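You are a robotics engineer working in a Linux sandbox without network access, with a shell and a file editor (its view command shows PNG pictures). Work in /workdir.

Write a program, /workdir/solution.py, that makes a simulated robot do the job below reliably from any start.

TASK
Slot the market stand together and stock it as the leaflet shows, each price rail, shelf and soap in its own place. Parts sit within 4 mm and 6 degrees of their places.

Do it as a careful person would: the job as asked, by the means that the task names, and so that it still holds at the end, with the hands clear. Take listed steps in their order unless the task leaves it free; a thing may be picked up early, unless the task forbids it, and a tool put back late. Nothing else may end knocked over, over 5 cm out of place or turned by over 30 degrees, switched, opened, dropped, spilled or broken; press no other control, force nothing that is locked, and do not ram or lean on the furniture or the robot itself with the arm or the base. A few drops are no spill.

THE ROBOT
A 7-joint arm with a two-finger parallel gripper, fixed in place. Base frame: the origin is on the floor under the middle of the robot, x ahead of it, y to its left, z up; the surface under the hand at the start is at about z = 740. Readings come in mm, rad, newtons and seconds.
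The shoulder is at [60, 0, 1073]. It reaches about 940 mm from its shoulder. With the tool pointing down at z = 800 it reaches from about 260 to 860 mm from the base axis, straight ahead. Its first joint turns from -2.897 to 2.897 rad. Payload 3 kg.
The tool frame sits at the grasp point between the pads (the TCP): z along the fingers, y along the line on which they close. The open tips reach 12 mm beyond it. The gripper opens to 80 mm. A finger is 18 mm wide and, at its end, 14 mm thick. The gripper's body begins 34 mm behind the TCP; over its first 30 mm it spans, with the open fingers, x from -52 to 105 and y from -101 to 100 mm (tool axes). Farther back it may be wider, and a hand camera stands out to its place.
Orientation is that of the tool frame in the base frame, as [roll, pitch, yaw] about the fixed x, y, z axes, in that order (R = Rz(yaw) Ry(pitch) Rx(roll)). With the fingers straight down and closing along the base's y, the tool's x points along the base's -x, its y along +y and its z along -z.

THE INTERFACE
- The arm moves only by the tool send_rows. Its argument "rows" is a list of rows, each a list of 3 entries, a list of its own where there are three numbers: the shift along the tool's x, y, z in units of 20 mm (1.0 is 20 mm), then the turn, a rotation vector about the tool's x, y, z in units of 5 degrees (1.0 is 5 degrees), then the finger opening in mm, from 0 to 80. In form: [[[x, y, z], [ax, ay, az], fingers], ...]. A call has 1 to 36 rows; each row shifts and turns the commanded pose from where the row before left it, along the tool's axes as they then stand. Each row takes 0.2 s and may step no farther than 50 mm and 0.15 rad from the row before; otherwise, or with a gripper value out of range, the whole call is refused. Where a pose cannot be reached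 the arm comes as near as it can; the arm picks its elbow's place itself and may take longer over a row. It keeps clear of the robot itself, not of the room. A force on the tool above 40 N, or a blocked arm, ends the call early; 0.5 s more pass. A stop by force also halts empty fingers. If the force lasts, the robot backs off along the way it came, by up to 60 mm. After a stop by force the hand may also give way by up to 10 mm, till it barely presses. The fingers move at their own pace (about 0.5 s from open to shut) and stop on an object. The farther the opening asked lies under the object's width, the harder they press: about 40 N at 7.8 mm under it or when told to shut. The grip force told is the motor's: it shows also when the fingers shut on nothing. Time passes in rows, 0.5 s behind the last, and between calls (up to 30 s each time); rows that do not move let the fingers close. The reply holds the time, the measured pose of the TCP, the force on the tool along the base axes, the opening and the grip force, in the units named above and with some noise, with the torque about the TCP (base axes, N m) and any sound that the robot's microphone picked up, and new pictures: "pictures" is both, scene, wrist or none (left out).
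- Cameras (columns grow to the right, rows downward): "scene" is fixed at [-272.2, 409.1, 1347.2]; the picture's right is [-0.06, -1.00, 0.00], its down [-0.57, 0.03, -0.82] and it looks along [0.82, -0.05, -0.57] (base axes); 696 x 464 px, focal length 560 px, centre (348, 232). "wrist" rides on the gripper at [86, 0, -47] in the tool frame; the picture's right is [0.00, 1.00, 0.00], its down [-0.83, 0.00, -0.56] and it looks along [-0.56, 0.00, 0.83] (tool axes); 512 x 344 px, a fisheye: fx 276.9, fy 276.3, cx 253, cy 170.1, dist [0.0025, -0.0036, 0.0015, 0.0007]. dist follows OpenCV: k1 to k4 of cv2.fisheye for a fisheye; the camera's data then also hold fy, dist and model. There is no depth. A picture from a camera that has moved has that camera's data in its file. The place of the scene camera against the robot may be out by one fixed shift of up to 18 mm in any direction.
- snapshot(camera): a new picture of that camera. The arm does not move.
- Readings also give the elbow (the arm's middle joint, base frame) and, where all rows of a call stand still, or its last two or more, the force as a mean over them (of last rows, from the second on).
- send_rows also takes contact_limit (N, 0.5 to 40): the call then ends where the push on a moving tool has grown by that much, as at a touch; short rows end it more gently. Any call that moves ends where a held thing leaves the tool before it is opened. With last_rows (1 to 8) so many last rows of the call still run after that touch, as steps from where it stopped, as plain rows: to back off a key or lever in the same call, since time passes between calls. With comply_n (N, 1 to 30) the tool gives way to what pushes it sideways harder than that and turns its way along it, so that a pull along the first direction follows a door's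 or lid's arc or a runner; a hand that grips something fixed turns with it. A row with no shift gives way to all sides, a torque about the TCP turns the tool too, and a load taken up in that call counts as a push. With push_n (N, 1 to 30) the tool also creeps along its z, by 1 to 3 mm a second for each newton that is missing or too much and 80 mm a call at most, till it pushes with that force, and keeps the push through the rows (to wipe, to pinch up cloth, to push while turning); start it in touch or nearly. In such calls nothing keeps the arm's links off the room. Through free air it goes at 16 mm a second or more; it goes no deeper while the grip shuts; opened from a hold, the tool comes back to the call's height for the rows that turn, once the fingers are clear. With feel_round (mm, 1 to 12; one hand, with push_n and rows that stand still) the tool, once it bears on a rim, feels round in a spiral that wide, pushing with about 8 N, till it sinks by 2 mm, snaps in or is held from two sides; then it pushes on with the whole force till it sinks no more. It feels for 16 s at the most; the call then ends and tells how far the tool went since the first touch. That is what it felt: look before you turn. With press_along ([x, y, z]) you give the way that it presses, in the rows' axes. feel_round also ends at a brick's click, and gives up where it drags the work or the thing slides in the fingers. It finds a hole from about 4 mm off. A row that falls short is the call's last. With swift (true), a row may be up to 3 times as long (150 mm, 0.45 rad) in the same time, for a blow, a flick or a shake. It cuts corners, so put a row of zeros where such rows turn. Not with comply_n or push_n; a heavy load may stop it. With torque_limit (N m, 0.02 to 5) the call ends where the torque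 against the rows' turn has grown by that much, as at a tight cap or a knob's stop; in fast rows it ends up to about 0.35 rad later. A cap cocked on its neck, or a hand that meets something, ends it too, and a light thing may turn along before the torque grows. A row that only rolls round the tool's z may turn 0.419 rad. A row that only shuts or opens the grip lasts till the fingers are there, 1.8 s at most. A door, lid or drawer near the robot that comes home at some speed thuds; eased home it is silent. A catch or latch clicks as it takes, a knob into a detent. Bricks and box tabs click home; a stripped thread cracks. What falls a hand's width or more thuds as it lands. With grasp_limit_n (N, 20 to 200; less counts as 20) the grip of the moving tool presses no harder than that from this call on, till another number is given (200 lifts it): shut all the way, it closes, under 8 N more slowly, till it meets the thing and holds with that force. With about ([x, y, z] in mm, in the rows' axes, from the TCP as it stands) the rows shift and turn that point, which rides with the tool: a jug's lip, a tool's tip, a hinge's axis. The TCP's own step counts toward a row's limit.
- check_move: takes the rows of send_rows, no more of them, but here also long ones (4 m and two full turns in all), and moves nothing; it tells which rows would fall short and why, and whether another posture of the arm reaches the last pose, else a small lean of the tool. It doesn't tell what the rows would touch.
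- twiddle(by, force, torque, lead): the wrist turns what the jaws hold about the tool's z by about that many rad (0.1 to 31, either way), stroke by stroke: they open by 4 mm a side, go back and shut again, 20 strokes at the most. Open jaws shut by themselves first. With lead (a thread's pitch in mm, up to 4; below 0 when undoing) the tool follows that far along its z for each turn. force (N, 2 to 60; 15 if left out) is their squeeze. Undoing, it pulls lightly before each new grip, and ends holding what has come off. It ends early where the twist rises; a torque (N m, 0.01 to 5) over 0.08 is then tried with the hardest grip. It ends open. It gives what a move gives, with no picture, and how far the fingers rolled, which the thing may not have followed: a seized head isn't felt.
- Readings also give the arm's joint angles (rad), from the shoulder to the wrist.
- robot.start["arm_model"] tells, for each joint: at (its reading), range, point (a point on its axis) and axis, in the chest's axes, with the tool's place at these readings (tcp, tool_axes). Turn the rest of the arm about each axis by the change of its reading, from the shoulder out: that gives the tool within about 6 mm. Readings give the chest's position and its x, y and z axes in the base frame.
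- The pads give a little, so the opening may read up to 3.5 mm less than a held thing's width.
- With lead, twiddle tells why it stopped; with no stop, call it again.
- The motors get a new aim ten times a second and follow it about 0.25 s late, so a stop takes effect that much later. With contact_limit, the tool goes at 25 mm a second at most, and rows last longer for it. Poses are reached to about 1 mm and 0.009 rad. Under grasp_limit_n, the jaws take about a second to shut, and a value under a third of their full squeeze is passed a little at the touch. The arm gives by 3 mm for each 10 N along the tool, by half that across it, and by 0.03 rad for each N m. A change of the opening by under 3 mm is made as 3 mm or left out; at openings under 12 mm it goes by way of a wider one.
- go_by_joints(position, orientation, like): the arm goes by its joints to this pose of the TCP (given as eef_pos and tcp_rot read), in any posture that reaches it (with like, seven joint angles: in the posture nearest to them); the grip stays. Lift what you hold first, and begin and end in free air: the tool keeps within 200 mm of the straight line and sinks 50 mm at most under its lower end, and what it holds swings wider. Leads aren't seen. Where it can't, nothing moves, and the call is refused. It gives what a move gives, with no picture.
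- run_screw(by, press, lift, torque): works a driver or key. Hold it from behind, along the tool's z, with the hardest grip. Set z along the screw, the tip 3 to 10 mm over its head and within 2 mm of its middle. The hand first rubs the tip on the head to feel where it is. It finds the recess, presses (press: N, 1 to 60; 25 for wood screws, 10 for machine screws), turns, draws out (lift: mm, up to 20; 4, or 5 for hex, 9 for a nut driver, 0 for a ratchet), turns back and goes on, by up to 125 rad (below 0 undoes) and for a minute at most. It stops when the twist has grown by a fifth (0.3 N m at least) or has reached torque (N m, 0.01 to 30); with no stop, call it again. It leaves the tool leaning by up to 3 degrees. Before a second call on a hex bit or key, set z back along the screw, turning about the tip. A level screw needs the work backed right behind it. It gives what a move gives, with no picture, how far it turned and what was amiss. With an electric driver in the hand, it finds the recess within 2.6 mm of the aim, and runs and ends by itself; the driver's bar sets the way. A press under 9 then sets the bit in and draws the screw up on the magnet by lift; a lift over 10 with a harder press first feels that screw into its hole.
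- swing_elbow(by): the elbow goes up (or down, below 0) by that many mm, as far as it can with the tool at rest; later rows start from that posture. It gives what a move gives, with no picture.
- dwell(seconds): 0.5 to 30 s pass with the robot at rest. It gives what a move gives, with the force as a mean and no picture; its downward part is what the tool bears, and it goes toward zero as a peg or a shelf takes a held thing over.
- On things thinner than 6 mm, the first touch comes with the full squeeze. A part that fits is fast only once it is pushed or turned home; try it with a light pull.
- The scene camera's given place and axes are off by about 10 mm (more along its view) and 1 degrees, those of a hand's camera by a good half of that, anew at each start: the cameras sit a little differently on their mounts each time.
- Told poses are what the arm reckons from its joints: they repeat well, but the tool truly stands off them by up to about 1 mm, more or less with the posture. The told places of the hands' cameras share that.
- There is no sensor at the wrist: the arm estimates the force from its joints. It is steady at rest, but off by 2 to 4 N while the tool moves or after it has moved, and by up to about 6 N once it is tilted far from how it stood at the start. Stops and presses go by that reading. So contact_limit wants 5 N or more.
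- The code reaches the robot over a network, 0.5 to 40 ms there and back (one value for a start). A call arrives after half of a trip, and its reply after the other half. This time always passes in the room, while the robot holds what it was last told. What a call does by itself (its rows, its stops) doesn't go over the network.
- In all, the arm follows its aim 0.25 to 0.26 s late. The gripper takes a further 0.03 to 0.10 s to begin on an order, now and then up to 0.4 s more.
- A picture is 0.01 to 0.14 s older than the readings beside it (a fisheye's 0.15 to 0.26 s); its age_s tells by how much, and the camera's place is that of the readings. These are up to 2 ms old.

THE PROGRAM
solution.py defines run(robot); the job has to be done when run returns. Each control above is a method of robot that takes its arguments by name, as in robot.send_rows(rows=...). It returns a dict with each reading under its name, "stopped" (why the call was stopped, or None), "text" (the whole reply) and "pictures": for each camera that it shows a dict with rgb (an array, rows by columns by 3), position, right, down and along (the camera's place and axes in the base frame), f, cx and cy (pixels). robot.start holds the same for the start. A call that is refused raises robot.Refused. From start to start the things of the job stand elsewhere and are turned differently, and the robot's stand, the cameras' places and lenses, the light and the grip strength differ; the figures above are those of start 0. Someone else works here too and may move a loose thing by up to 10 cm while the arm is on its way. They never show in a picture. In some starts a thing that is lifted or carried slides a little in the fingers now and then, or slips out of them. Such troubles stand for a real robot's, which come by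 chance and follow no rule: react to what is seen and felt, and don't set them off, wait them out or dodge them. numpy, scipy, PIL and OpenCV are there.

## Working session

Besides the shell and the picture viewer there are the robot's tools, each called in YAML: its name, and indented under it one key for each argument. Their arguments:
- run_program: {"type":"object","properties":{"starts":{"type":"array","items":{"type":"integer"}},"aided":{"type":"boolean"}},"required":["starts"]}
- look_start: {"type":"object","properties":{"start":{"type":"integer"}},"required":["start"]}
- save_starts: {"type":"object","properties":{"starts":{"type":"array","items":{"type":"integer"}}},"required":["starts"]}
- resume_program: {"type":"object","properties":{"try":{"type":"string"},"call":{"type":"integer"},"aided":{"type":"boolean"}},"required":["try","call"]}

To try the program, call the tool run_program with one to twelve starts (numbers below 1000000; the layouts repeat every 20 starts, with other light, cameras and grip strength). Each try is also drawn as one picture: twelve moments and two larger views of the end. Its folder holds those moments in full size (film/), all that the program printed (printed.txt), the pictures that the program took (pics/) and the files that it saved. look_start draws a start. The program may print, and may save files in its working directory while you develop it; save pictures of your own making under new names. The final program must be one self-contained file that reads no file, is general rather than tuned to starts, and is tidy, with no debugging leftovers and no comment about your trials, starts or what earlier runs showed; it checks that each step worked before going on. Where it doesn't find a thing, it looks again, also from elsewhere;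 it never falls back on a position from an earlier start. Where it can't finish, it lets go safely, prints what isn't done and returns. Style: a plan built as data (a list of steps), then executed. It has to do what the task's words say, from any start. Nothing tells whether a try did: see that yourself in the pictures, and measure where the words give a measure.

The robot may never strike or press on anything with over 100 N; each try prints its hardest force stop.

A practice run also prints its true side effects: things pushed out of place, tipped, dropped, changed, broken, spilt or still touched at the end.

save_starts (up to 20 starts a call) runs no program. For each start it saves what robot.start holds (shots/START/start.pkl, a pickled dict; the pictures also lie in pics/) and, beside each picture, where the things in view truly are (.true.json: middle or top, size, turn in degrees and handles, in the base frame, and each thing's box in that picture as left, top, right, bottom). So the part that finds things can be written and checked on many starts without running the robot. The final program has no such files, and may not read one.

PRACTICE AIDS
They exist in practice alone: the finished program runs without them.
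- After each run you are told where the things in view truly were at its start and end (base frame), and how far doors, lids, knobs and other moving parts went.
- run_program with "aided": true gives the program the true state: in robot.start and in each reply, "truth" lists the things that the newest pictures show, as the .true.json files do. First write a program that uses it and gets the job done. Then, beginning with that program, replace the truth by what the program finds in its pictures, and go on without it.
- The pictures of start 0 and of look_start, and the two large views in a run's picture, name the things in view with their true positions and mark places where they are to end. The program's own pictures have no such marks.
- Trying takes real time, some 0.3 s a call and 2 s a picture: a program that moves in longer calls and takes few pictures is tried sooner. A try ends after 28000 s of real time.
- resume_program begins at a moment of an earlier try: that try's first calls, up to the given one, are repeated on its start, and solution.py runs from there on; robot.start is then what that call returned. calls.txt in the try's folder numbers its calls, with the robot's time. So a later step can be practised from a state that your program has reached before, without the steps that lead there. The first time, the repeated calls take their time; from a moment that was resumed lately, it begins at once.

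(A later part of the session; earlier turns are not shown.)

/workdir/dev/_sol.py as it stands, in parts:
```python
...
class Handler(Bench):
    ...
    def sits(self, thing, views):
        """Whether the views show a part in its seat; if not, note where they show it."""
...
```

run_program:
  starts: [20,21,22,23,24,26,27,28,29,30,31,32]

```text
start 20: the program ran to its end; ended at 756 s after 570 calls; force stops 0; side effects: none; picture: runs/011_start20/film.png
truly, at the start (base frame, mm): stand base middle [605.0, 392.0, 750.0], turned -45.0 degrees; stepped side panel middle [782.0, 270.0, 839.0], turned -61.0 degrees; stepped side panel middle [808.0, 224.0, 839.0], turned -61.0 degrees; price rail middle [676.0, 65.0, 761.0], turned -51.0 degrees; price rail middle [701.0, 86.0, 761.0], turned -51.0 degrees; price rail middle [650.0, 44.0, 761.0], turned -51.0 degrees; arched sign middle [727.0, 107.0, 784.0], turned -51.0 degrees; tin shelf middle [412.0, 606.0, 758.0], turned -40.0 degrees; soap shelf middle [463.0, 668.0, 758.0], turned -40.0 degrees; candle shelf middle [361.0, 545.0, 758.0], turned -40.0 degrees; balm tin middle [222.0, 569.0, 751.0], turned -122.0 degrees; guest soap middle [513.0, 241.0, 763.0], turned 46.0 degrees; balm tin middle [288.0, 470.0, 751.0], turned -145.0 degrees; guest soap middle [321.0, 410.0, 763.0], turned -113.0 degrees; balm tin middle [402.0, 388.0, 751.0], turned 75.0 degrees; guest soap middle [437.0, 275.0, 763.0], turned 119.0 degrees
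truly, at the end (base frame, mm): stand base middle [607.0, 391.0, 750.0], turned -45.0 degrees; stepped side panel middle [539.0, 459.0, 840.0], turned -45.0 degrees; stepped side panel middle [675.0, 324.0, 840.0], turned -45.0 degrees; price rail middle [550.0, 334.0, 779.0], turned -45.0 degrees; price rail middle [587.0, 371.0, 819.0], turned -45.0 degrees; price rail middle [623.0, 408.0, 859.0], turned -45.0 degrees; arched sign middle [662.0, 446.0, 941.0], turned -45.0 degrees; tin shelf middle [561.0, 345.0, 800.0], turned -45.0 degrees; soap shelf middle [598.0, 382.0, 840.0], turned -45.0 degrees; candle shelf middle [634.0, 420.0, 880.0], turned -45.0 degrees; balm tin middle [222.0, 569.0, 751.0], turned -122.0 degrees; guest soap middle [513.0, 241.0, 763.0], turned 46.0 degrees; balm tin middle [288.0, 470.0, 751.0], turned -145.0 degrees; guest soap middle [321.0, 410.0, 763.0], turned -113.0 degrees; balm tin middle [402.0, 388.0, 751.0], turned 75.0 degrees; guest soap middle [437.0, 275.0, 763.0], turned 119.0 degrees
[477] The candle doesn't sit right.
[518] The candle doesn't sit right.
[559] candle: the candle can't be reached
[560] candle: the candle can't be reached
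[561] candle: the candle can't be reached
[562] candle: the candle can't be reached
[563] candle: the candle can't be reached
[564] candle: the candle can't be reached
[565] candle: the candle can't be reached
[566] Giving up: the candle can't be put in place
[570] Not done: candle (pocket 2 of the top shelf), green soap (pocket 1 of the middle shelf), pink soap (pocket 2 of the middle shelf), blue soap (pocket 3 of the middle shelf), tin (pocket 1 of the lowest shelf), tin (pocket 2 of the lowest shelf), tin (pocket 3 of the lowest shelf)
done 10/17 calls 570 pics 97 real 1298s

start 21: the program ran to its end; ended at 447 s after 304 calls; force stops 1, the hardest at 40 N; side effects: none; picture: runs/011_start21/film.png
truly, at the start (base frame, mm): stand base middle [557.0, 427.0, 750.0], turned -126.0 degrees; stepped side panel middle [711.0, 289.0, 839.0], turned -39.0 degrees; stepped side panel middle [751.0, 256.0, 839.0], turned -39.0 degrees; price rail middle [616.0, 65.0, 761.0], turned -45.0 degrees; price rail middle [640.0, 88.0, 761.0], turned -45.0 degrees; price rail middle [593.0, 41.0, 761.0], turned -45.0 degrees; arched sign middle [663.0, 111.0, 784.0], turned -45.0 degrees; tin shelf middle [321.0, 562.0, 758.0], turned -39.0 degrees; soap shelf middle [371.0, 624.0, 758.0], turned -39.0 degrees; candle shelf middle [271.0, 500.0, 758.0], turned -39.0 degrees; balm tin middle [131.0, 515.0, 751.0], turned -102.0 degrees; guest soap middle [253.0, 348.0, 763.0], turned -53.0 degrees; balm tin middle [468.0, 258.0, 751.0], turned -133.0 degrees; guest soap middle [437.0, 189.0, 763.0], turned -174.0 degrees; balm tin middle [195.0, 658.0, 751.0], turned -34.0 degrees; guest soap middle [377.0, 294.0, 763.0], turned -49.0 degrees
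truly, at the end (base frame, mm): stand base middle [554.0, 429.0, 750.0], turned -126.0 degrees; stepped side panel middle [610.0, 507.0, 840.0], turned -126.0 degrees; stepped side panel middle [498.0, 351.0, 840.0], turned -126.0 degrees; price rail middle [488.0, 477.0, 779.0], turned -126.0 degrees; price rail middle [531.0, 446.0, 819.0], turned -126.0 degrees; price rail middle [573.0, 416.0, 859.0], turned -126.0 degrees; arched sign middle [767.0, 316.0, 800.0], turned 51.0 degrees; tin shelf middle [321.0, 562.0, 758.0], turned -39.0 degrees; soap shelf middle [371.0, 624.0, 758.0], turned -39.0 degrees; candle shelf middle [271.0, 500.0, 758.0], turned -39.0 degrees; balm tin middle [131.0, 515.0, 751.0], turned -102.0 degrees; guest soap middle [253.0, 348.0, 763.0], turned -53.0 degrees; balm tin middle [468.0, 258.0, 751.0], turned -133.0 degrees; guest soap middle [437.0, 189.0, 763.0], turned -174.0 degrees; balm tin middle [195.0, 658.0, 751.0], turned -34.0 degrees; guest soap middle [377.0, 294.0, 763.0], turned -49.0 degrees
[277] The candle rail doesn't sit right.
[291] candle rail: the candle rail isn't where it was
[295] candle rail: the candle rail can't be reached
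[296] candle rail: the candle rail can't be reached
[297] candle rail: the candle rail can't be reached
[298] candle rail: the candle rail can't be reached
[299] candle rail: the candle rail can't be reached
[300] candle rail: the candle rail can't be reached
[300] Giving up: the candle rail can't be put in place
[304] Not done: candle rail (top slots), tin shelf (lowest tabs), soap shelf (middle tabs), candle shelf (top tabs), sign (posts), candle (pocket 1 of the top shelf), candle (pocket 2 of the top shelf), green soap (pocket 1 of the middle shelf), pink soap (pocket 2 of the middle shelf), blue soap (pocket 3 of the middle shelf), tin (pocket 1 of the lowest shelf), tin (pocket 2 of the lowest shelf), tin (pocket 3 of the lowest shelf)
done 4/17 calls 304 pics 55 real 971s

start 22: the program ran to its end; ended at 981 s after 709 calls; force stops 0; side effects: none; picture: runs/011_start22/film.png
truly, at the start (base frame, mm): stand base middle [469.0, 479.0, 750.0], turned -44.0 degrees; stepped side panel middle [606.0, 372.0, 839.0], turned -50.0 degrees; stepped side panel middle [639.0, 332.0, 839.0], turned -50.0 degrees; price rail middle [558.0, 123.0, 761.0], turned -49.0 degrees; price rail middle [583.0, 145.0, 761.0], turned -49.0 degrees; price rail middle [533.0, 102.0, 761.0], turned -49.0 degrees; arched sign middle [609.0, 166.0, 784.0], turned -49.0 degrees; tin shelf middle [284.0, 667.0, 758.0], turned -50.0 degrees; soap shelf middle [346.0, 718.0, 758.0], turned -50.0 degrees; candle shelf middle [223.0, 616.0, 758.0], turned -50.0 degrees; balm tin middle [92.0, 526.0, 751.0], turned 127.0 degrees; guest soap middle [224.0, 461.0, 763.0], turned -116.0 degrees; balm tin middle [354.0, 393.0, 751.0], turned -43.0 degrees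; guest soap middle [158.0, 555.0, 763.0], turned -17.0 degrees; balm tin middle [143.0, 482.0, 751.0], turned 82.0 degrees; guest soap middle [285.0, 448.0, 763.0], turned -50.0 degrees
truly, at the end (base frame, mm): stand base middle [468.0, 475.0, 750.0], turned -43.0 degrees; stepped side panel middle [538.0, 409.0, 840.0], turned -43.0 degrees; stepped side panel middle [398.0, 541.0, 840.0], turned -43.0 degrees; price rail middle [413.0, 416.0, 779.0], turned -43.0 degrees; price rail middle [448.0, 454.0, 819.0], turned -43.0 degrees; price rail middle [484.0, 492.0, 859.0], turned -43.0 degrees; arched sign middle [521.0, 532.0, 941.0], turned -43.0 degrees; tin shelf middle [423.0, 428.0, 800.0], turned -43.0 degrees; soap shelf middle [459.0, 465.0, 840.0], turned -43.0 degrees; candle shelf middle [495.0, 504.0, 880.0], turned -43.0 degrees; balm tin middle [92.0, 526.0, 751.0], turned 127.0 degrees; guest soap middle [415.0, 505.0, 863.0], turned 137.0 degrees; balm tin middle [354.0, 393.0, 751.0], turned -43.0 degrees; guest soap middle [158.0, 555.0, 763.0], turned -17.0 degrees; balm tin middle [143.0, 482.0, 751.0], turned 82.0 degrees; guest soap middle [285.0, 448.0, 763.0], turned -50.0 degrees
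[447] candle: the candle isn't where it was
[572] The green soap doesn't sit right.
[591] green soap: the green soap isn't where it was
[610] green soap: no green soap is to be seen
[629] green soap: no green soap is to be seen
[648] green soap: no green soap is to be seen
[667] green soap: no green soap is to be seen
[686] green soap: no green soap is to be seen
[705] green soap: no green soap is to be seen
[705] Giving up: the green soap can't be put in place
[709] Not done: green soap (pocket 1 of the middle shelf), pink soap (pocket 2 of the middle shelf), blue soap (pocket 3 of the middle shelf), tin (pocket 1 of the lowest shelf), tin (pocket 2 of the lowest shelf), tin (pocket 3 of the lowest shelf)
done 11/17 calls 709 pics 141 real 1483s

start 23: the program ran to its end; ended at 1179 s after 714 calls; force stops 0; side effects: none; picture: runs/011_start23/film.png
truly, at the start (base frame, mm): stand base middle [499.0, 488.0, 750.0], turned 40.0 degrees; stepped side panel middle [664.0, 409.0, 839.0], turned -38.0 degrees; stepped side panel middle [705.0, 377.0, 839.0], turned -38.0 degrees; price rail middle [607.0, 172.0, 761.0], turned -39.0 degrees; price rail middle [628.0, 198.0, 761.0], turned -39.0 degrees; price rail middle [587.0, 147.0, 761.0], turned -39.0 degrees; arched sign middle [649.0, 224.0, 784.0], turned -39.0 degrees; tin shelf middle [310.0, 695.0, 758.0], turned -45.0 degrees; soap shelf middle [366.0, 752.0, 758.0], turned -45.0 degrees; candle shelf middle [254.0, 638.0, 758.0], turned -45.0 degrees; balm tin middle [260.0, 453.0, 751.0], turned 82.0 degrees; guest soap middle [351.0, 343.0, 763.0], turned -15.0 degrees; balm tin middle [78.0, 635.0, 751.0], turned -163.0 degrees; guest soap middle [146.0, 614.0,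 763.0], turned -78.0 degrees; balm tin middle [201.0, 523.0, 751.0], turned -160.0 degrees; guest soap middle [302.0, 402.0, 763.0], turned -24.0 degrees
truly, at the end (base frame, mm): stand base middle [503.0, 477.0, 750.0], turned 44.0 degrees; stepped side panel middle [435.0, 409.0, 841.0], turned 44.0 degrees; stepped side panel middle [572.0, 544.0, 840.0], turned 44.0 degrees; price rail middle [560.0, 419.0, 779.0], turned 45.0 degrees; price rail middle [524.0, 456.0, 819.0], turned 45.0 degrees; price rail middle [488.0, 493.0, 859.0], turned 45.0 degrees; arched sign middle [839.0, 328.0, 780.0], turned 80.0 degrees; tin shelf middle [549.0, 430.0, 801.0], turned -135.0 degrees; soap shelf middle [447.0, 745.0, 753.0], turned -40.0 degrees; candle shelf middle [254.0, 638.0, 758.0], turned -45.0 degrees; balm tin middle [260.0, 453.0, 751.0], turned 82.0 degrees; guest soap middle [351.0, 343.0, 763.0], turned -15.0 degrees; balm tin middle [78.0, 635.0, 751.0], turned -163.0 degrees; guest soap middle [146.0, 614.0, 763.0], turned -78.0 degrees; balm tin middle [201.0, 523.0, 751.0], turned -160.0 degrees; guest soap middle [302.0, 402.0, 763.0], turned -24.0 degrees
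[328] soap shelf: it has slipped out of the fingers
[710] Giving up: the soap shelf can't be put in place
[714] Not done: soap shelf (middle tabs), candle shelf (top tabs), sign (posts), candle (pocket 1 of the top shelf), candle (pocket 2 of the top shelf), green soap (pocket 1 of the middle shelf), pink soap (pocket 2 of the middle shelf), blue soap (pocket 3 of the middle shelf), tin (pocket 1 of the lowest shelf), tin (pocket 2 of the lowest shelf), tin (pocket 3 of the lowest shelf)
done 6/17 calls 714 pics 128 real 1503s

start 24: the program ran to its end; ended at 1310 s after 1038 calls; force stops 0; side effects: none; picture: runs/011_start24/film.png
truly, at the start (base frame, mm): stand base middle [463.0, 392.0, 750.0], turned -45.0 degrees; stepped side panel middle [663.0, 313.0, 839.0], turned -34.0 degrees; stepped side panel middle [706.0, 283.0, 839.0], turned -34.0 degrees; price rail middle [564.0, 104.0, 761.0], turned -47.0 degrees; price rail middle [588.0, 126.0, 761.0], turned -47.0 degrees; price rail middle [540.0, 81.0, 761.0], turned -47.0 degrees; arched sign middle [611.0, 149.0, 784.0], turned -47.0 degrees; tin shelf middle [274.0, 592.0, 758.0], turned -45.0 degrees; soap shelf middle [330.0, 648.0, 758.0], turned -45.0 degrees; candle shelf middle [217.0, 535.0, 758.0], turned -45.0 degrees; balm tin middle [94.0, 509.0, 751.0], turned -89.0 degrees; guest soap middle [245.0, 284.0, 763.0], turned -62.0 degrees; balm tin middle [175.0, 423.0, 751.0], turned -21.0 degrees; guest soap middle [256.0, 391.0, 763.0], turned 33.0 degrees; balm tin middle [423.0, 661.0, 751.0], turned -56.0 degrees; guest soap middle [488.0, 579.0, 763.0], turned -115.0 degrees
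truly, at the end (base frame, mm): stand base middle [464.0, 394.0, 750.0], turned -46.0 degrees; stepped side panel middle [397.0, 463.0, 840.0], turned -46.0 degrees; stepped side panel middle [532.0, 326.0, 840.0], turned -46.0 degrees; price rail middle [407.0, 338.0, 779.0], turned -46.0 degrees; price rail middle [444.0, 375.0, 819.0], turned -46.0 degrees; price rail middle [481.0, 411.0, 859.0], turned -46.0 degrees; arched sign middle [520.0, 449.0, 941.0], turned -46.0 degrees; tin shelf middle [419.0, 349.0, 800.0], turned -46.0 degrees; soap shelf middle [455.0, 385.0, 840.0], turned -45.0 degrees; candle shelf middle [492.0, 422.0, 880.0], turned -45.0 degrees; balm tin middle [94.0, 509.0, 751.0], turned -89.0 degrees; guest soap middle [413.0, 428.0, 863.0], turned 135.0 degrees; balm tin middle [175.0, 423.0, 751.0], turned -21.0 degrees; guest soap middle [256.0, 391.0, 763.0], turned 33.0 degrees; balm tin middle [423.0, 661.0, 751.0], turned -56.0 degrees; guest soap middle [488.0, 579.0, 763.0], turned -115.0 degrees
[558] The green soap doesn't sit right.
[600] The green soap doesn't sit right.
[642] The green soap doesn't sit right.
[683] The green soap doesn't sit right.
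[724] The green soap doesn't sit right.
[766] The green soap doesn't sit right.
[807] The green soap doesn't sit right.
[848] The green soap doesn't sit right.
[890] The green soap doesn't sit right.
[932] The green soap doesn't sit right.
[973] The green soap doesn't sit right.
[1014] The green soap doesn't sit right.
[1033] green soap: the green soap isn't where it was
[1034] Giving up: the green soap can't be put in place
[1038] Not done: green soap (pocket 1 of the middle shelf), pink soap (pocket 2 of the middle shelf), blue soap (pocket 3 of the middle shelf), tin (pocket 1 of the lowest shelf), tin (pocket 2 of the lowest shelf), tin (pocket 3 of the lowest shelf)
done 11/17 calls 1038 pics 178 real 2105s

start 26: the program ran to its end; ended at 1055 s after 759 calls; force stops 0; side effects: none; picture: runs/011_start26/film.png
truly, at the start (base frame, mm): stand base middle [559.0, 326.0, 750.0], turned -45.0 degrees; stepped side panel middle [733.0, 205.0, 839.0], turned -66.0 degrees; stepped side panel middle [755.0, 158.0, 839.0], turned -66.0 degrees; price rail middle [604.0, -19.0, 761.0], turned -44.0 degrees; price rail middle [627.0, 5.0, 761.0], turned -44.0 degrees; price rail middle [581.0, -43.0, 761.0], turned -44.0 degrees; arched sign middle [650.0, 29.0, 784.0], turned -44.0 degrees; tin shelf middle [364.0, 532.0, 758.0], turned -40.0 degrees; soap shelf middle [415.0, 593.0, 758.0], turned -40.0 degrees; candle shelf middle [312.0, 471.0, 758.0], turned -40.0 degrees; balm tin middle [122.0, 454.0, 751.0], turned 127.0 degrees; guest soap middle [320.0, 340.0, 763.0], turned 176.0 degrees; balm tin middle [264.0, 418.0, 751.0], turned -142.0 degrees; guest soap middle [324.0, 272.0, 763.0], turned -146.0 degrees; balm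 tin middle [162.0, 372.0, 751.0], turned 96.0 degrees; guest soap middle [425.0, 237.0, 763.0], turned -172.0 degrees
truly, at the end (base frame, mm): stand base middle [553.0, 326.0, 750.0], turned -44.0 degrees; stepped side panel middle [483.0, 392.0, 840.0], turned -44.0 degrees; stepped side panel middle [621.0, 259.0, 840.0], turned -44.0 degrees; price rail middle [496.0, 267.0, 779.0], turned -44.0 degrees; price rail middle [532.0, 305.0, 819.0], turned -44.0 degrees; price rail middle [568.0, 342.0, 859.0], turned -44.0 degrees; arched sign middle [606.0, 381.0, 941.0], turned -44.0 degrees; tin shelf middle [507.0, 279.0, 800.0], turned -44.0 degrees; soap shelf middle [543.0, 315.0, 840.0], turned -44.0 degrees; candle shelf middle [579.0, 354.0, 880.0], turned -44.0 degrees; balm tin middle [122.0, 454.0, 751.0], turned 127.0 degrees; guest soap middle [500.0, 356.0, 863.0], turned 136.0 degrees; balm tin middle [264.0, 418.0, 751.0], turned -142.0 degrees; guest soap middle [324.0, 272.0, 763.0], turned -146.0 degrees; balm tin middle [162.0, 372.0, 751.0], turned 96.0 degrees; guest soap middle [425.0, 237.0, 763.0], turned -172.0 degrees
[557] The green soap doesn't sit right.
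[599] The green soap doesn't sit right.
[641] The green soap doesn't sit right.
[660] green soap: the green soap isn't where it was
[679] green soap: no green soap is to be seen
[698] green soap: no green soap is to be seen
[717] green soap: no green soap is to be seen
[736] green soap: no green soap is to be seen
[755] green soap: no green soap is to be seen
[755] Giving up: the green soap can't be put in place
[759] Not done: green soap (pocket 1 of the middle shelf), pink soap (pocket 2 of the middle shelf), blue soap (pocket 3 of the middle shelf), tin (pocket 1 of the lowest shelf), tin (pocket 2 of the lowest shelf), tin (pocket 3 of the lowest shelf)
done 11/17 calls 759 pics 146 real 1642s

start 27: the program ran to its end; ended at 1072 s after 745 calls; force stops 0; side effects: none; picture: runs/011_start27/film.png
truly, at the start (base frame, mm): stand base middle [602.0, 519.0, 750.0], turned -49.0 degrees; stepped side panel middle [738.0, 394.0, 839.0], turned -52.0 degrees; stepped side panel middle [770.0, 353.0, 839.0], turned -52.0 degrees; price rail middle [636.0, 185.0, 761.0], turned -46.0 degrees; price rail middle [660.0, 208.0, 761.0], turned -46.0 degrees; price rail middle [613.0, 162.0, 761.0], turned -46.0 degrees; arched sign middle [684.0, 231.0, 784.0], turned -46.0 degrees; tin shelf middle [389.0, 715.0, 758.0], turned -35.0 degrees; soap shelf middle [435.0, 780.0, 758.0], turned -35.0 degrees; candle shelf middle [343.0, 649.0, 758.0], turned -35.0 degrees; balm tin middle [127.0, 629.0, 751.0], turned 70.0 degrees; guest soap middle [357.0, 491.0, 763.0], turned 161.0 degrees; balm tin middle [228.0, 637.0, 751.0], turned 69.0 degrees; guest soap middle [404.0, 361.0, 763.0], turned -163.0 degrees; balm tin middle [254.0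, 511.0, 751.0], turned 141.0 degrees; guest soap middle [306.0, 548.0, 763.0], turned -127.0 degrees
truly, at the end (base frame, mm): stand base middle [561.0, 485.0, 750.0], turned -48.0 degrees; stepped side panel middle [497.0, 556.0, 840.0], turned -48.0 degrees; stepped side panel middle [625.0, 413.0, 840.0], turned -48.0 degrees; price rail middle [501.0, 431.0, 779.0], turned -48.0 degrees; price rail middle [540.0, 466.0, 819.0], turned -48.0 degrees; price rail middle [578.0, 500.0, 859.0], turned -48.0 degrees; arched sign middle [619.0, 536.0, 941.0], turned -48.0 degrees; tin shelf middle [513.0, 442.0, 800.0], turned -48.0 degrees; soap shelf middle [551.0, 475.0, 840.0], turned -48.0 degrees; candle shelf middle [591.0, 511.0, 880.0], turned -48.0 degrees; balm tin middle [127.0, 629.0, 751.0], turned 70.0 degrees; guest soap middle [512.0, 519.0, 863.0], turned 132.0 degrees; balm tin middle [228.0, 637.0, 751.0], turned 69.0 degrees; guest soap middle [404.0, 361.0, 763.0], turned -163.0 degrees; balm tin middle [254.0, 511.0, 751.0], turned 141.0 degrees; guest soap middle [306.0, 548.0, 763.0], turned -127.0 degrees
[524] candle: the candle isn't where it was
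[608] The green soap doesn't sit right.
[627] green soap: the green soap isn't where it was
[646] green soap: no green soap is to be seen
[665] green soap: no green soap is to be seen
[684] green soap: no green soap is to be seen
[703] green soap: no green soap is to be seen
[722] green soap: no green soap is to be seen
[741] green soap: no green soap is to be seen
[741] Giving up: the green soap can't be put in place
[745] Not done: green soap (pocket 1 of the middle shelf), pink soap (pocket 2 of the middle shelf), blue soap (pocket 3 of the middle shelf), tin (pocket 1 of the lowest shelf), tin (pocket 2 of the lowest shelf), tin (pocket 3 of the lowest shelf)
done 11/17 calls 745 pics 143 real 1549s

start 28: the program ran to its end; ended at 608 s after 443 calls; force stops 0; side effects: none; picture: runs/011_start28/film.png
truly, at the start (base frame, mm): stand base middle [494.0, 492.0, 750.0], turned -48.0 degrees; stepped side panel middle [695.0, 373.0, 839.0], turned -46.0 degrees; stepped side panel middle [731.0, 335.0, 839.0], turned -46.0 degrees; price rail middle [589.0, 179.0, 761.0], turned -43.0 degrees; price rail middle [611.0, 203.0, 761.0], turned -43.0 degrees; price rail middle [566.0, 155.0, 761.0], turned -43.0 degrees; arched sign middle [634.0, 227.0, 784.0], turned -43.0 degrees; tin shelf middle [284.0, 668.0, 758.0], turned -43.0 degrees; soap shelf middle [339.0, 726.0, 758.0], turned -43.0 degrees; candle shelf middle [230.0, 609.0, 758.0], turned -43.0 degrees; balm tin middle [67.0, 622.0, 751.0], turned 139.0 degrees; guest soap middle [359.0, 304.0, 763.0], turned 137.0 degrees; balm tin middle [436.0, 746.0, 751.0], turned 141.0 degrees; guest soap middle [232.0, 486.0, 763.0], turned -167.0 degrees; balm tin middle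 [168.0, 556.0, 751.0], turned 9.0 degrees; guest soap middle [320.0, 359.0, 763.0], turned 150.0 degrees
truly, at the end (base frame, mm): stand base middle [557.0, 489.0, 750.0], turned -48.0 degrees; stepped side panel middle [492.0, 560.0, 840.0], turned -48.0 degrees; stepped side panel middle [622.0, 419.0, 840.0], turned -48.0 degrees; price rail middle [497.0, 435.0, 779.0], turned -48.0 degrees; price rail middle [536.0, 470.0, 819.0], turned -48.0 degrees; price rail middle [574.0, 505.0, 859.0], turned -47.0 degrees; arched sign middle [829.0, 287.0, 780.0], turned 60.0 degrees; tin shelf middle [509.0, 446.0, 800.0], turned -47.0 degrees; soap shelf middle [339.0, 705.0, 758.0], turned -43.0 degrees; candle shelf middle [230.0, 609.0, 758.0], turned -43.0 degrees; balm tin middle [67.0, 622.0, 751.0], turned 139.0 degrees; guest soap middle [359.0, 304.0, 763.0], turned 137.0 degrees; balm tin middle [436.0, 746.0, 751.0], turned 141.0 degrees; guest soap middle [232.0, 486.0, 763.0], turned -167.0 degrees; balm tin middle [168.0, 556.0, 751.0], turned 9.0 degrees; guest soap middle [320.0, 359.0, 763.0], turned 150.0 degrees
[85] The panel doesn't sit right.
[268] soap rail: it has slipped out of the fingers
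[419] soap shelf: it has slipped out of the fingers
[433] soap shelf: the soap shelf can't be reached
[434] soap shelf: the soap shelf can't be reached
[435] soap shelf: the soap shelf can't be reached
[436] soap shelf: the soap shelf can't be reached
[437] soap shelf: the soap shelf can't be reached
[438] soap shelf: the soap shelf can't be reached
[439] Giving up: the soap shelf can't be put in place
[443] Not done: soap shelf (middle tabs), candle shelf (top tabs), sign (posts), candle (pocket 1 of the top shelf), candle (pocket 2 of the top shelf), green soap (pocket 1 of the middle shelf), pink soap (pocket 2 of the middle shelf), blue soap (pocket 3 of the middle shelf), tin (pocket 1 of the lowest shelf), tin (pocket 2 of the lowest shelf), tin (pocket 3 of the lowest shelf)
done 6/17 calls 443 pics 76 real 1058s

start 29: the program ran to its end; ended at 591 s after 256 calls; force stops 0; side effects: none; picture: runs/011_start29/film.png
truly, at the start (base frame, mm): stand base middle [496.0, 421.0, 750.0], turned 115.0 degrees; stepped side panel middle [669.0, 266.0, 839.0], turned -60.0 degrees; stepped side panel middle [694.0, 221.0, 839.0], turned -60.0 degrees; price rail middle [555.0, 75.0, 761.0], turned -46.0 degrees; price rail middle [579.0, 98.0, 761.0], turned -46.0 degrees; price rail middle [532.0, 52.0, 761.0], turned -46.0 degrees; arched sign middle [603.0, 121.0, 784.0], turned -46.0 degrees; tin shelf middle [273.0, 601.0, 758.0], turned -45.0 degrees; soap shelf middle [329.0, 658.0, 758.0], turned -45.0 degrees; candle shelf middle [217.0, 544.0, 758.0], turned -45.0 degrees; balm tin middle [145.0, 512.0, 751.0], turned -123.0 degrees; guest soap middle [244.0, 322.0, 763.0], turned -57.0 degrees; balm tin middle [162.0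, 391.0, 751.0], turned -86.0 degrees; guest soap middle [177.0, 720.0, 763.0], turned 71.0 degrees; balm tin middle [257.0, 388.0, 751.0], turned 131.0 degrees; guest soap middle [417.0, 163.0, 763.0], turned -77.0 degrees
truly, at the end (base frame, mm): stand base middle [538.0, 381.0, 750.0], turned 114.0 degrees; stepped side panel middle [492.0, 490.0, 839.0], turned -66.0 degrees; stepped side panel middle [435.0, 586.0, 743.0], turned -25.0 degrees; price rail middle [555.0, 75.0, 761.0], turned -46.0 degrees; price rail middle [579.0, 98.0, 761.0], turned -46.0 degrees; price rail middle [532.0, 52.0, 761.0], turned -46.0 degrees; arched sign middle [603.0, 121.0, 784.0], turned -46.0 degrees; tin shelf middle [273.0, 601.0, 758.0], turned -45.0 degrees; soap shelf middle [329.0, 658.0, 758.0], turned -45.0 degrees; candle shelf middle [217.0, 544.0, 758.0], turned -45.0 degrees; balm tin middle [145.0, 512.0, 751.0], turned -123.0 degrees; guest soap middle [244.0, 322.0, 763.0], turned -57.0 degrees; balm tin middle [162.0, 391.0, 751.0], turned -86.0 degrees; guest soap middle [177.0, 720.0, 763.0], turned 71.0 degrees; balm tin middle [257.0, 388.0, 751.0], turned 131.0 degrees; guest soap middle [417.0, 163.0, 763.0], turned -77.0 degrees
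[73] The panel doesn't sit right.
[87] panel: the panel isn't where it was
[147] The panel doesn't sit right.
[161] panel: the panel isn't where it was
[194] panel: the panel isn't where it was
[213] panel: no panel is to be seen
[232] panel: no panel is to be seen
[251] panel: no panel is to be seen
[252] Giving up: the panel can't be put in place
[256] Not done: panel (left groove), panel (right groove), tin rail (lowest slots), soap rail (middle slots), candle rail (top slots), tin shelf (lowest tabs), soap shelf (middle tabs), candle shelf (top tabs), sign (posts), candle (pocket 1 of the top shelf), candle (pocket 2 of the top shelf), green soap (pocket 1 of the middle shelf), pink soap (pocket 2 of the middle shelf), blue soap (pocket 3 of the middle shelf), tin (pocket 1 of the lowest shelf), tin (pocket 2 of the lowest shelf), tin (pocket 3 of the lowest shelf)
done 0/17 calls 256 pics 63 real 1136s

start 30: the program ran to its end; ended at 1063 s after 729 calls; force stops 0; side effects: none; picture: runs/011_start30/film.png
truly, at the start (base frame, mm): stand base middle [765.0, -9.0, 750.0], turned -91.0 degrees; stepped side panel middle [797.0, -235.0, 839.0], turned -69.0 degrees; stepped side panel middle [815.0, -284.0, 839.0], turned -69.0 degrees; price rail middle [578.0, -292.0, 761.0], turned -94.0 degrees; price rail middle [611.0, -294.0, 761.0], turned -94.0 degrees; price rail middle [545.0, -290.0, 761.0], turned -94.0 degrees; arched sign middle [644.0, -296.0, 784.0], turned -94.0 degrees; tin shelf middle [790.0, 279.0, 758.0], turned -96.0 degrees; soap shelf middle [869.0, 270.0, 758.0], turned -96.0 degrees; candle shelf middle [710.0, 287.0, 758.0], turned -96.0 degrees; balm tin middle [556.0, 383.0, 751.0], turned 38.0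 degrees; guest soap middle [524.0, 65.0, 763.0], turned -68.0 degrees; balm tin middle [613.0, 311.0, 751.0], turned -82.0 degrees; guest soap middle [595.0, 244.0, 763.0], turned -72.0 degrees; balm tin middle [535.0, 251.0, 751.0], turned 152.0 degrees; guest soap middle [576.0, 176.0, 763.0], turned 103.0 degrees
truly, at the end (base frame, mm): stand base middle [757.0, -8.0, 750.0], turned -90.0 degrees; stepped side panel middle [756.0, 88.0, 840.0], turned -90.0 degrees; stepped side panel middle [758.0, -104.0, 840.0], turned -90.0 degrees; price rail middle [676.0, -8.0, 779.0], turned -89.0 degrees; price rail middle [728.0, -8.0, 819.0], turned -89.0 degrees; price rail middle [780.0, -7.0, 859.0], turned -89.0 degrees; arched sign middle [835.0, -7.0, 941.0], turned -89.0 degrees; tin shelf middle [692.0, -8.0, 800.0], turned -89.0 degrees; soap shelf middle [743.0, -8.0, 840.0], turned -89.0 degrees; candle shelf middle [796.0, -7.0, 880.0], turned -89.0 degrees; balm tin middle [556.0, 383.0, 751.0], turned 38.0 degrees; guest soap middle [742.0, 51.0, 863.0], turned -90.0 degrees; balm tin middle [613.0, 311.0, 751.0], turned -82.0 degrees; guest soap middle [595.0, 244.0, 763.0], turned -72.0 degrees; balm tin middle [535.0, 251.0, 751.0], turned 152.0 degrees; guest soap middle [576.0, 176.0, 763.0], turned 103.0 degrees
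[592] The green soap doesn't sit right.
[611] green soap: the green soap isn't where it was
[630] green soap: no green soap is to be seen
[649] green soap: no green soap is to be seen
[668] green soap: no green soap is to be seen
[687] green soap: no green soap is to be seen
[706] green soap: no green soap is to be seen
[725] green soap: no green soap is to be seen
[725] Giving up: the green soap can't be put in place
[729] Not done: green soap (pocket 1 of the middle shelf), pink soap (pocket 2 of the middle shelf), blue soap (pocket 3 of the middle shelf), tin (pocket 1 of the lowest shelf), tin (pocket 2 of the lowest shelf), tin (pocket 3 of the lowest shelf)
done 11/17 calls 729 pics 140 real 1539s

start 31: the program ran to its end; ended at 1006 s after 722 calls; force stops 0; side effects: none; picture: runs/011_start31/film.png
truly, at the start (base frame, mm): stand base middle [497.0, 524.0, 750.0], turned -147.0 degrees; stepped side panel middle [694.0, 447.0, 839.0], turned -61.0 degrees; stepped side panel middle [719.0, 401.0, 839.0], turned -61.0 degrees; price rail middle [576.0, 197.0, 761.0], turned -56.0 degrees; price rail middle [604.0, 215.0, 761.0], turned -56.0 degrees; price rail middle [549.0, 178.0, 761.0], turned -56.0 degrees; arched sign middle [631.0, 234.0, 784.0], turned -56.0 degrees; tin shelf middle [322.0, 724.0, 758.0], turned -47.0 degrees; soap shelf middle [381.0, 778.0, 758.0], turned -47.0 degrees; candle shelf middle [263.0, 670.0, 758.0], turned -47.0 degrees; balm tin middle [126.0, 669.0, 751.0], turned -167.0 degrees; guest soap middle [318.0, 389.0, 763.0], turned 108.0 degrees; balm tin middle [199.0, 575.0, 751.0], turned -23.0 degrees; guest soap middle [347.0, 318.0, 763.0], turned -62.0 degrees; balm tin middle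 [144.0, 522.0, 751.0], turned 27.0 degrees; guest soap middle [219.0, 486.0, 763.0], turned 38.0 degrees
truly, at the end (base frame, mm): stand base middle [492.0, 526.0, 750.0], turned -148.0 degrees; stepped side panel middle [573.0, 577.0, 840.0], turned 32.0 degrees; stepped side panel middle [410.0, 475.0, 840.0], turned 32.0 degrees; price rail middle [534.0, 457.0, 779.0], turned 32.0 degrees; price rail middle [507.0, 501.0, 819.0], turned 32.0 degrees; price rail middle [480.0, 546.0, 859.0], turned 32.0 degrees; arched sign middle [451.0, 592.0, 941.0], turned 32.0 degrees; tin shelf middle [526.0, 471.0, 800.0], turned 32.0 degrees; soap shelf middle [498.0, 515.0, 840.0], turned 32.0 degrees; candle shelf middle [471.0, 560.0, 880.0], turned -148.0 degrees; balm tin middle [126.0, 669.0, 751.0], turned -167.0 degrees; guest soap middle [447.0, 482.0, 863.0], turned -148.0 degrees; balm tin middle [199.0, 575.0, 751.0], turned -23.0 degrees; guest soap middle [347.0, 318.0, 763.0], turned -62.0 degrees; balm tin middle [144.0, 522.0, 751.0], turned 27.0 degrees; guest soap middle [219.0, 486.0, 763.0], turned 38.0 degrees
[538] green soap: the green soap isn't where it was
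[581] The green soap doesn't sit right.
[622] The green soap doesn't sit right.
[641] green soap: the green soap isn't where it was
[660] green soap: no green soap is to be seen
[679] green soap: no green soap is to be seen
[698] green soap: no green soap is to be seen
[717] green soap: no green soap is to be seen
[718] Giving up: the green soap can't be put in place
[722] Not done: green soap (pocket 1 of the middle shelf), pink soap (pocket 2 of the middle shelf), blue soap (pocket 3 of the middle shelf), tin (pocket 1 of the lowest shelf), tin (pocket 2 of the lowest shelf), tin (pocket 3 of the lowest shelf)
done 11/17 calls 722 pics 136 real 1514s

start 32: the program ran to its end; ended at 984 s after 713 calls; force stops 0; side effects: none; picture: runs/011_start32/film.png
truly, at the start (base frame, mm): stand base middle [539.0, 379.0, 750.0], turned -39.0 degrees; stepped side panel middle [672.0, 213.0, 839.0], turned -43.0 degrees; stepped side panel middle [711.0, 177.0, 839.0], turned -43.0 degrees; price rail middle [578.0, 15.0, 761.0], turned -43.0 degrees; price rail middle [600.0, 39.0, 761.0], turned -43.0 degrees; price rail middle [555.0, -9.0, 761.0], turned -43.0 degrees; arched sign middle [623.0, 63.0, 784.0], turned -43.0 degrees; tin shelf middle [279.0, 527.0, 758.0], turned -44.0 degrees; soap shelf middle [335.0, 584.0, 758.0], turned -44.0 degrees; candle shelf middle [224.0, 469.0, 758.0], turned -44.0 degrees; balm tin middle [93.0, 482.0, 751.0], turned -152.0 degrees; guest soap middle [379.0, 255.0, 763.0], turned -39.0 degrees; balm tin middle [212.0, 355.0, 751.0], turned -72.0 degrees; guest soap middle [358.0, 336.0, 763.0], turned -97.0 degrees; balm tin middle [280.0, 254.0, 751.0], turned 104.0 degrees; guest soap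 middle [514.0, 205.0, 763.0], turned -45.0 degrees
truly, at the end (base frame, mm): stand base middle [536.0, 382.0, 750.0], turned -39.0 degrees; stepped side panel middle [611.0, 322.0, 840.0], turned -39.0 degrees; stepped side panel middle [461.0, 442.0, 840.0], turned -39.0 degrees; price rail middle [485.0, 319.0, 779.0], turned -39.0 degrees; price rail middle [518.0, 359.0, 819.0], turned -39.0 degrees; price rail middle [551.0, 400.0, 859.0], turned -39.0 degrees; arched sign middle [585.0, 442.0, 941.0], turned -39.0 degrees; tin shelf middle [496.0, 331.0, 800.0], turned -39.0 degrees; soap shelf middle [528.0, 371.0, 840.0], turned -39.0 degrees; candle shelf middle [561.0, 413.0, 880.0], turned -39.0 degrees; balm tin middle [93.0, 482.0, 751.0], turned -152.0 degrees; guest soap middle [481.0, 408.0, 863.0], turned -39.0 degrees; balm tin middle [212.0, 355.0, 751.0], turned -72.0 degrees; guest soap middle [358.0, 336.0, 763.0], turned -97.0 degrees; balm tin middle [280.0, 254.0, 751.0], turned 104.0 degrees; guest soap middle [514.0, 205.0, 763.0], turned -45.0 degrees
[528] green soap: the green soap isn't where it was
[571] The green soap doesn't sit right.
[613] The green soap doesn't sit right.
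[632] green soap: the green soap isn't where it was
[651] green soap: no green soap is to be seen
[670] green soap: no green soap is to be seen
[689] green soap: no green soap is to be seen
[708] green soap: no green soap is to be seen
[709] Giving up: the green soap can't be put in place
[713] Not done: green soap (pocket 1 of the middle shelf), pink soap (pocket 2 of the middle shelf), blue soap (pocket 3 of the middle shelf), tin (pocket 1 of the lowest shelf), tin (pocket 2 of the lowest shelf), tin (pocket 3 of the lowest shelf)
done 11/17 calls 713 pics 135 real 1535s
```

```bash
cd /workdir
cut -c1-170 runs/011_start29/trace.txt | sed -n 8,75p
```

```text
[32 83s]  -> read_leaflet [[tin,soap,candle],[green,pink,blue]]
[32 83s] missing []
[32 83s] place_base
[32 83s] attempt panel
[32 83s]  take panel grip[  0.  39. 128.   0. -28.  90.] [694.1 221.2 744.1   0.    0.  -60.5]
[37 96s]   fit#1 panel  [v9] share 0.90 n 161 moved [-0.4  0.4  0.3  0.   0.1  0. ]
[42 101s]   fit#2 panel  [v9,v10] share 0.91 n 321 moved [-0.  -0.2  0.3  0.   0.   0. ]
[44 104s]   feel free end-goal [0.7 0.6 0.1] F [0.6, -0.3, 0.9]
[50 110s]   grip (0, 200.0) -> 5.9 26.2 F [0.8, -1.9, 1.4]
[51 112s]  insert panel
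[55 118s]   fit#3 panel HELD [v11,v12] share 0.87 n 250 moved [-0.2 -0.3  0.2 -0.6  0.1 -0. ]
[55 118s]   fit#4 stand  [v11] share 0.02 n 2 moved [ 0.   0.8  0.   0.   0.  -0.2]
[55 118s]   fit#5 stand  [v11] share 0.93 n 99 moved [23.9 21.3  0.1  0.  -0.  -1.2]
[59 122s]   fit#6 panel HELD [v13,v14] share 0.90 n 251 moved [-0.5 -0.6 -0.1  0.1 -0.  -0.1]
[59 122s]   fit#7 stand  [v13] share 0.80 n 84 moved [-0.1 -0.3 -0.  -0.   0.   0. ]
[59 122s]   fit#8 stand  [v13] share 0.80 n 84 moved [-0. -0. -0.  0. -0.  0.]
[59 122s]   lower [486.3 497.4 745.2   0.   -0.  -66.1] 15.0
[64 129s]    feel free end-goal [ 0.2 -0.1  0.4] F [1.0, -0.5, 1.2]
[64 129s]    -> lower True
[73 140s]  fit#9 stand  [v15] share 0.47 n 292 moved [ 2.5  0.3 -0.2  0.   0.   0.1]
[73 140s]  fit#10 stand  [v15] share 0.62 n 378 moved [ 8.5  0.4 -0.7  0.2  0.   0.4]
[73 140s]  sits panel [v15]
[73 140s]   fit#11 panel  [v15] share 0.53 n 240 moved [-0.6  0.8  0.5  1.1  0.9  1.2]
[73 140s]   -> sits False
[73 140s]  PRINT The panel doesn't sit right.
[73 140s] attempt panel
[73 140s]  take panel grip[  0.  39. 128.   0. -28.  90.] [490.1 490.4 745.7   1.1   0.9 -64.6]
[78 146s]   fit#12 panel  [v16] share 0.49 n 86 moved [-0.4 -3.3 -0.2 -0.   0.3 -1.7]
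[78 146s]   find_again panel
[81 150s]    fit#13 panel  [v17] share 0.50 n 126 moved [ 0.7 -0.2 -0.  -0.   0.   0.9]
[81 150s]    fit#14 panel  [v17] share 0.67 n 117 moved [ -3.4 -24.4   0.    0.   -0.1  -0.5]
[81 150s]    fit#15 panel  [v17] share 0.64 n 111 moved [-1.6  2.9 -0.  -0.  -0.  -0. ]
[81 150s]    fit#16 panel  [v17] share 0.70 n 131 moved [-0.6 10.2  0.  -0.  -0.  -0.4]
[81 150s]    fit#17 panel  [v17] share 0.39 n 96 moved [ 3.4 -2.9  0.   0.   0.  -0.1]
[81 150s]    fit#18 panel  [v17] share 0.62 n 111 moved [-3.6  2.3  0.  -0.  -0.  -1.8]
[84 157s]    fit#19 panel  [v18] share 0.48 n 92 moved [ 1.5  1.6 -0.  -0.  -0.  -0.3]
[84 157s]    fit#20 panel  [v18] share 0.54 n 111 moved [10.8  8.5 -0.  -0.   0.   0.7]
[84 157s]    fit#21 panel  [v18] share 0.43 n 92 moved [ 8.9  1.2 -0.  -0.   0.   1.8]
[84 157s]    fit#22 panel  [v18] share 0.40 n 82 moved [ 0.2 -9.1 -0.  -0.   0.   0.5]
[87 165s]    fit#23 panel  [v19] share 0.67 n 230 moved [-0.4  0.5 -0.1  0.   0.  -1.3]
[87 165s]    fit#24 panel  [v19] share 0.60 n 128 moved [-10.4 -16.    0.    0.   -0.   -1.7]
[87 165s]    fit#25 panel  [v19] share 0.68 n 237 moved [  0.3 -20.4  -0.1   0.1   0.1   2.3]
[87 165s]    fit#26 panel  [v19] share 0.42 n 101 moved [  2.9 -19.3  -0.    0.    0.   -7.5]
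[87 165s]    fit#27 panel  [v19] share 0.50 n 107 moved [-1.6 -6.1 -0.  -0.  -0.  -2.3]
[87 165s]    fit#28 panel  [v19] share 0.68 n 234 moved [ 9.9 16.3 -0.1  0.   0.  -2.6]
[87 165s] PRINT panel: the panel isn't where it was
[87 165s] recover
[88 169s] attempt panel
[88 169s]  find_kit []
[91 174s]   fit#29 panel  [v20] share 0.80 n 150 moved [ -2.8 -22.9  -0.   -0.   -0.   -0.3]
[91 174s]   fit#30 panel  [v20] share 0.80 n 145 moved [-3.1 -7.3  0.   0.  -0.1 -1.4]
[91 174s]   fit#31 panel  [v20] share 0.81 n 299 moved [  0.9 -12.7  -0.   -0.    0.1  -1.3]
[91 174s]   fit#32 panel  [v20] share 0.74 n 195 moved [ 1.8  3.3  0.  -0.   0.  -0.2]
[91 174s]   fit#33 panel  [v20] share 0.73 n 193 moved [ 1.4  0.2  0.   0.   0.1 -0.2]
[91 174s]   fit#34 panel  [v20] share 0.77 n 157 moved [ 0.7  2.7  0.  -0.   0.  -0.9]
[94 180s]   fit#35 panel  [v21] share 0.69 n 63 moved [ 0.5 -0.1  0.   0.   0.  -0.6]
[94 180s]   fit#36 panel  [v21] share 0.23 n 64 moved [  5.  -12.2   0.    0.   -0.    4.3]
[94 180s]   fit#37 panel  [v21] share 0.78 n 197 moved [ -7.8 -41.    0.   -0.    0.   -0.1]
[94 180s]   fit#38 panel  [v21] share 0.32 n 104 moved [-4.3 -4.4  0.   0.   0.  -8. ]
[94 180s]   fit#39 panel  [v21] share 0.23 n 78 moved [-17.9  -2.4  -0.   -0.    0.    5. ]
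[94 180s]   fit#40 panel  [v21] share 0.21 n 69 moved [ 11.4 -15.6   0.    0.   -0.   -1.8]
[94 180s]  take panel grip[  0.  39. 128.   0. -28.  90.] [668.5 266.4 744.1   0.    0.  -60.5]
[99 191s]   fit#41 panel  [v22] share 0.92 n 164 moved [-1.4  0.7  0.2  0.   0.1 -0.4]
[104 195s]   fit#42 panel  [v22,v23] share 0.93 n 327 moved [ 0.1 -0.2  0.3  0.   0.   0.1]
[106 198s]   feel free end-goal [ 0.3 -0.2  0.2] F [0.3, -0.6, 0.2]
[112 204s]   grip (0, 200.0) -> 5.9 25.7 F [-0.2, -1.2, 0.3]
[113 206s]  insert panel
[117 211s]   fit#43 panel HELD [v24,v25] share 0.84 n 248 moved [-0.7 -0.2  0.4 -0.8  0.1  0. ]
```

```bash
cd /workdir; cat > dev/tr.sh <<'E'
#!/bin/bash
# tr.sh RUN from to : trace lines between call numbers
awk -v a=$2 -v b=$3 '{s=$1; gsub(/\[/,"",s); if (s+0>=a && s+0<=b) print}' /workdir/runs/$1*/trace.txt | sed -E 's/ +/ /g; s/\[ /[/g; s/-0\. /0 /g; s/([0-9])\. /\1 /g; s/\.\]/]/g; s/share //; s/moved //' | cut -c1-${4:-140}
E
chmod +x dev/tr.sh; dev/tr.sh 011_start22 436 448; dev/tr.sh 011_start27 512 525; dev/tr.sh 011_start31 526 539;  dev/tr.sh 011_start32 516 572
```

```text
[439 592s] fit#85 candle [v76] 0.96 n 78 [-0.2 -0.6 -0.2 0 0 0 ]
[444 596s] fit#86 candle [v76,v77] 0.70 n 114 [-0.2 -0.1 0.1 0 0 0 ]
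[444 596s] find_again candle
[447 599s] fit#87 candle [v78] 0.97 n 56 [-0.5 -0.4 0 0 0 -0.3]
[447 599s] fit#88 candle [v78] 0.97 n 57 [-6.4 0.3 -0.1 0 0 -0.2]
[447 599s] fit#89 candle [v78] 0.97 n 57 [-10.2 1.2 -0.1 0 0 -0.2]
[447 599s] fit#90 candle [v78] 0.97 n 57 [-2.3 -8.3 -0.1 0 0 -0.2]
[447 599s] fit#91 candle [v78] 0.97 n 56 [7.4 -3.3 0 0 0 -0.3]
[447 599s] fit#92 candle [v78] 1.00 n 49 [7.2 8.8 0 0 0 0 ]
[447 599s] PRINT candle: the candle isn't where it was
[447 599s] recover
[448 601s] attempt candle
[448 601s] take candle grip[0 0 38 0 -22 90] [745.2 250.6 740 0 0 -60.3]
[516 730s] fit#98 candle [v85] 0.90 n 73 [-0.5 0 -0.2 0 0 2.6]
[521 734s] fit#99 candle [v85,v86] 0.68 n 111 [-0.1 0.1 0 0 0 0.2]
[521 734s] find_again candle
[524 738s] fit#100 candle [v87] 0.67 n 51 [-1.2 0 -0.1 0 0 0.4]
[524 738s] fit#101 candle [v87] 0.64 n 49 [-6.2 -4.5 -0.1 0 0 0.4]
[524 738s] fit#102 candle [v87] 0.72 n 55 [-2.2 5.5 -0.1 0 0 0.4]
[524 738s] fit#103 candle [v87] 0.42 n 32 [-7.9 0 0 0 0 0 ]
[524 738s] fit#104 candle [v87] 0.64 n 49 [4.3 -6.7 -0.1 0 0 0.3]
[524 738s] fit#105 candle [v87] 0.44 n 24 [-0.5 3.8 0 0 0 0 ]
[524 738s] PRINT candle: the candle isn't where it was
[524 738s] recover
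[525 740s] attempt candle
[525 740s] take candle grip[0 0 38 0 -22 90] [402.4 440.3 741.1 0 0 -89.6]
[530 733s] fit#103 stand [v90] 0.81 n 1185 [-0.6 0.6 0.7 0 0.1 0.1]
[530 733s] sits candle [v90]
[530 733s] fit#104 candle [v90] 0.90 n 73 [0.4 -0.6 -2 0 -0.2 0 ]
[530 733s] -> sits True
[530 733s] attempt green soap
[530 733s] take green soap grip[0 0 40 0 -15 90] [317.9 387.7 740.5 0 0 -71.5]
[535 739s] fit#105 green soap [v91] 0.62 n 50 [-0.5 0.8 -0.3 0 0 -1.7]
[535 739s] find_again green soap
[538 743s] fit#106 green soap [v92] 0.74 n 60 [-0.3 -0.8 -0.1 0 0 2.1]
[538 743s] fit#107 green soap [v92] 0.27 n 19 [-5.6 2 0 0 0 0.8]
[538 743s] fit#108 green soap [v92] 0.35 n 24 [0.8 -0.3 0 0 0 -0.5]
[538 743s] fit#109 green soap [v92] 0.38 n 25 [2.8 2.3 0 0 0 -0.1]
[538 743s] fit#110 green soap [v92] 0.37 n 29 [-0.4 -2.2 0 0 0 -0.8]
[538 743s] fit#111 green soap [v92] 0.33 n 18 [-1.5 -1.3 0 0 0 -0.5]
[538 743s] PRINT green soap: the green soap isn't where it was
[538 743s] recover
[539 745s] attempt green soap
[539 745s] take green soap grip[0 0 40 0 -15 90] [318.3 388.3 740.4 0 0 -74.2]
[520 699s] fit#106 green soap [v89] 0.98 n 79 [-0.2 1.9 -1.9 0.1 0 0.4]
[525 703s] fit#107 green soap [v89,v90] 0.70 n 113 [-0.1 0.2 0.5 0 0 -0.4]
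[525 703s] find_again green soap
[528 706s] fit#108 green soap [v91] 0.93 n 55 [-0.7 -2 0 0 0 -0.1]
[528 706s] fit#109 green soap [v91] 0.54 n 31 [-2.5 1.9 0 0 0 -3.2]
[528 706s] fit#110 green soap [v91] 0.36 n 21 [-5.5 -2.6 0 0 0 0.7]
[528 706s] fit#111 green soap [v91] 0.37 n 23 [-2.6 1.4 0 0 0 4 ]
[528 706s] fit#112 green soap [v91] 0.30 n 18 [0.1 -1.4 0 0 0 -1.5]
[528 706s] fit#113 green soap [v91] 0.16 n 9 [-0.8 0 0 0 0 -0.4]
[528 706s] PRINT green soap: the green soap isn't where it was
[528 706s] recover
[529 708s] attempt green soap
[529 708s] take green soap grip[0 0 40 0 -15 90] [378.6 256.1 738.6 0 0 -40.4]
[534 714s] fit#114 green soap [v92] 0.94 n 76 [0.2 1.4 -0.4 0 0 1.5]
[539 718s] fit#115 green soap [v92,v93] 0.72 n 117 [0 0.1 -0.1 0 0 -0.3]
[541 721s] feel free end-goal [0.2 0 0.2] F [1.1, 0.2, 0.5]
[547 727s] grip (0, 25) -> 40.0 23.6 F [0.3, 0.7, -0.7]
[548 729s] insert green soap
[552 734s] fit#116 green soap HELD [v94,v95] 0.87 n 65 [-0.9 -1.5 2.4 2 0.2 -0.1]
[552 734s] fit#117 stand [v94] 0.88 n 980 [-0.7 -0.1 0.3 0 0.1 0 ]
[556 737s] fit#118 green soap HELD [v96,v97] 0.86 n 65 [-0.4 0.1 0.5 0.7 0.1 0 ]
[556 737s] fit#119 stand [v96] 0.84 n 578 [-0.1 -0.2 0.5 0.1 0 -0.1]
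[556 737s] fit#120 stand [v96] 0.82 n 215 [-0.4 0.4 0 0 0 0 ]
[556 737s] lower [482.8 409.1 841.5 0 0 -39.3] 4.0
[561 743s] feel TOUCH end-goal [0 -0.2 7.8] F [0.6, -0.6, 0.2]
[562 760s] ROUND [2.3 5.7 -4.5] rot 0.3 17s 
[562 760s] -> lower True
[571 769s] fit#121 stand [v98] 0.85 n 1668 [-3.7 2.8 0.4 -0.1 0 -0.2]
[571 769s] sits green soap [v98]
[571 769s] fit#122 green soap [v98] 0.95 n 70 [-0.2 2.1 -3.6 -1.2 -0.3 0.5]
[571 769s] -> sits False
[571 769s] PRINT The green soap doesn't sit right.
[571 769s] attempt green soap
[571 769s] take green soap grip[0 0 40 0 -15 90] [483.2 415 837.9 -1.2 -0.3 -39 ]
```

```bash
cd /workdir; python dev/show.py 011_start32 f106:170,60,340,250 g107:170,110,340,300 f116:170,110,340,300 f118:170,110,340,300 f122:170,60,340,250 g116:250,130,420,320 c=3 s=4
```

```text
(no output)
```

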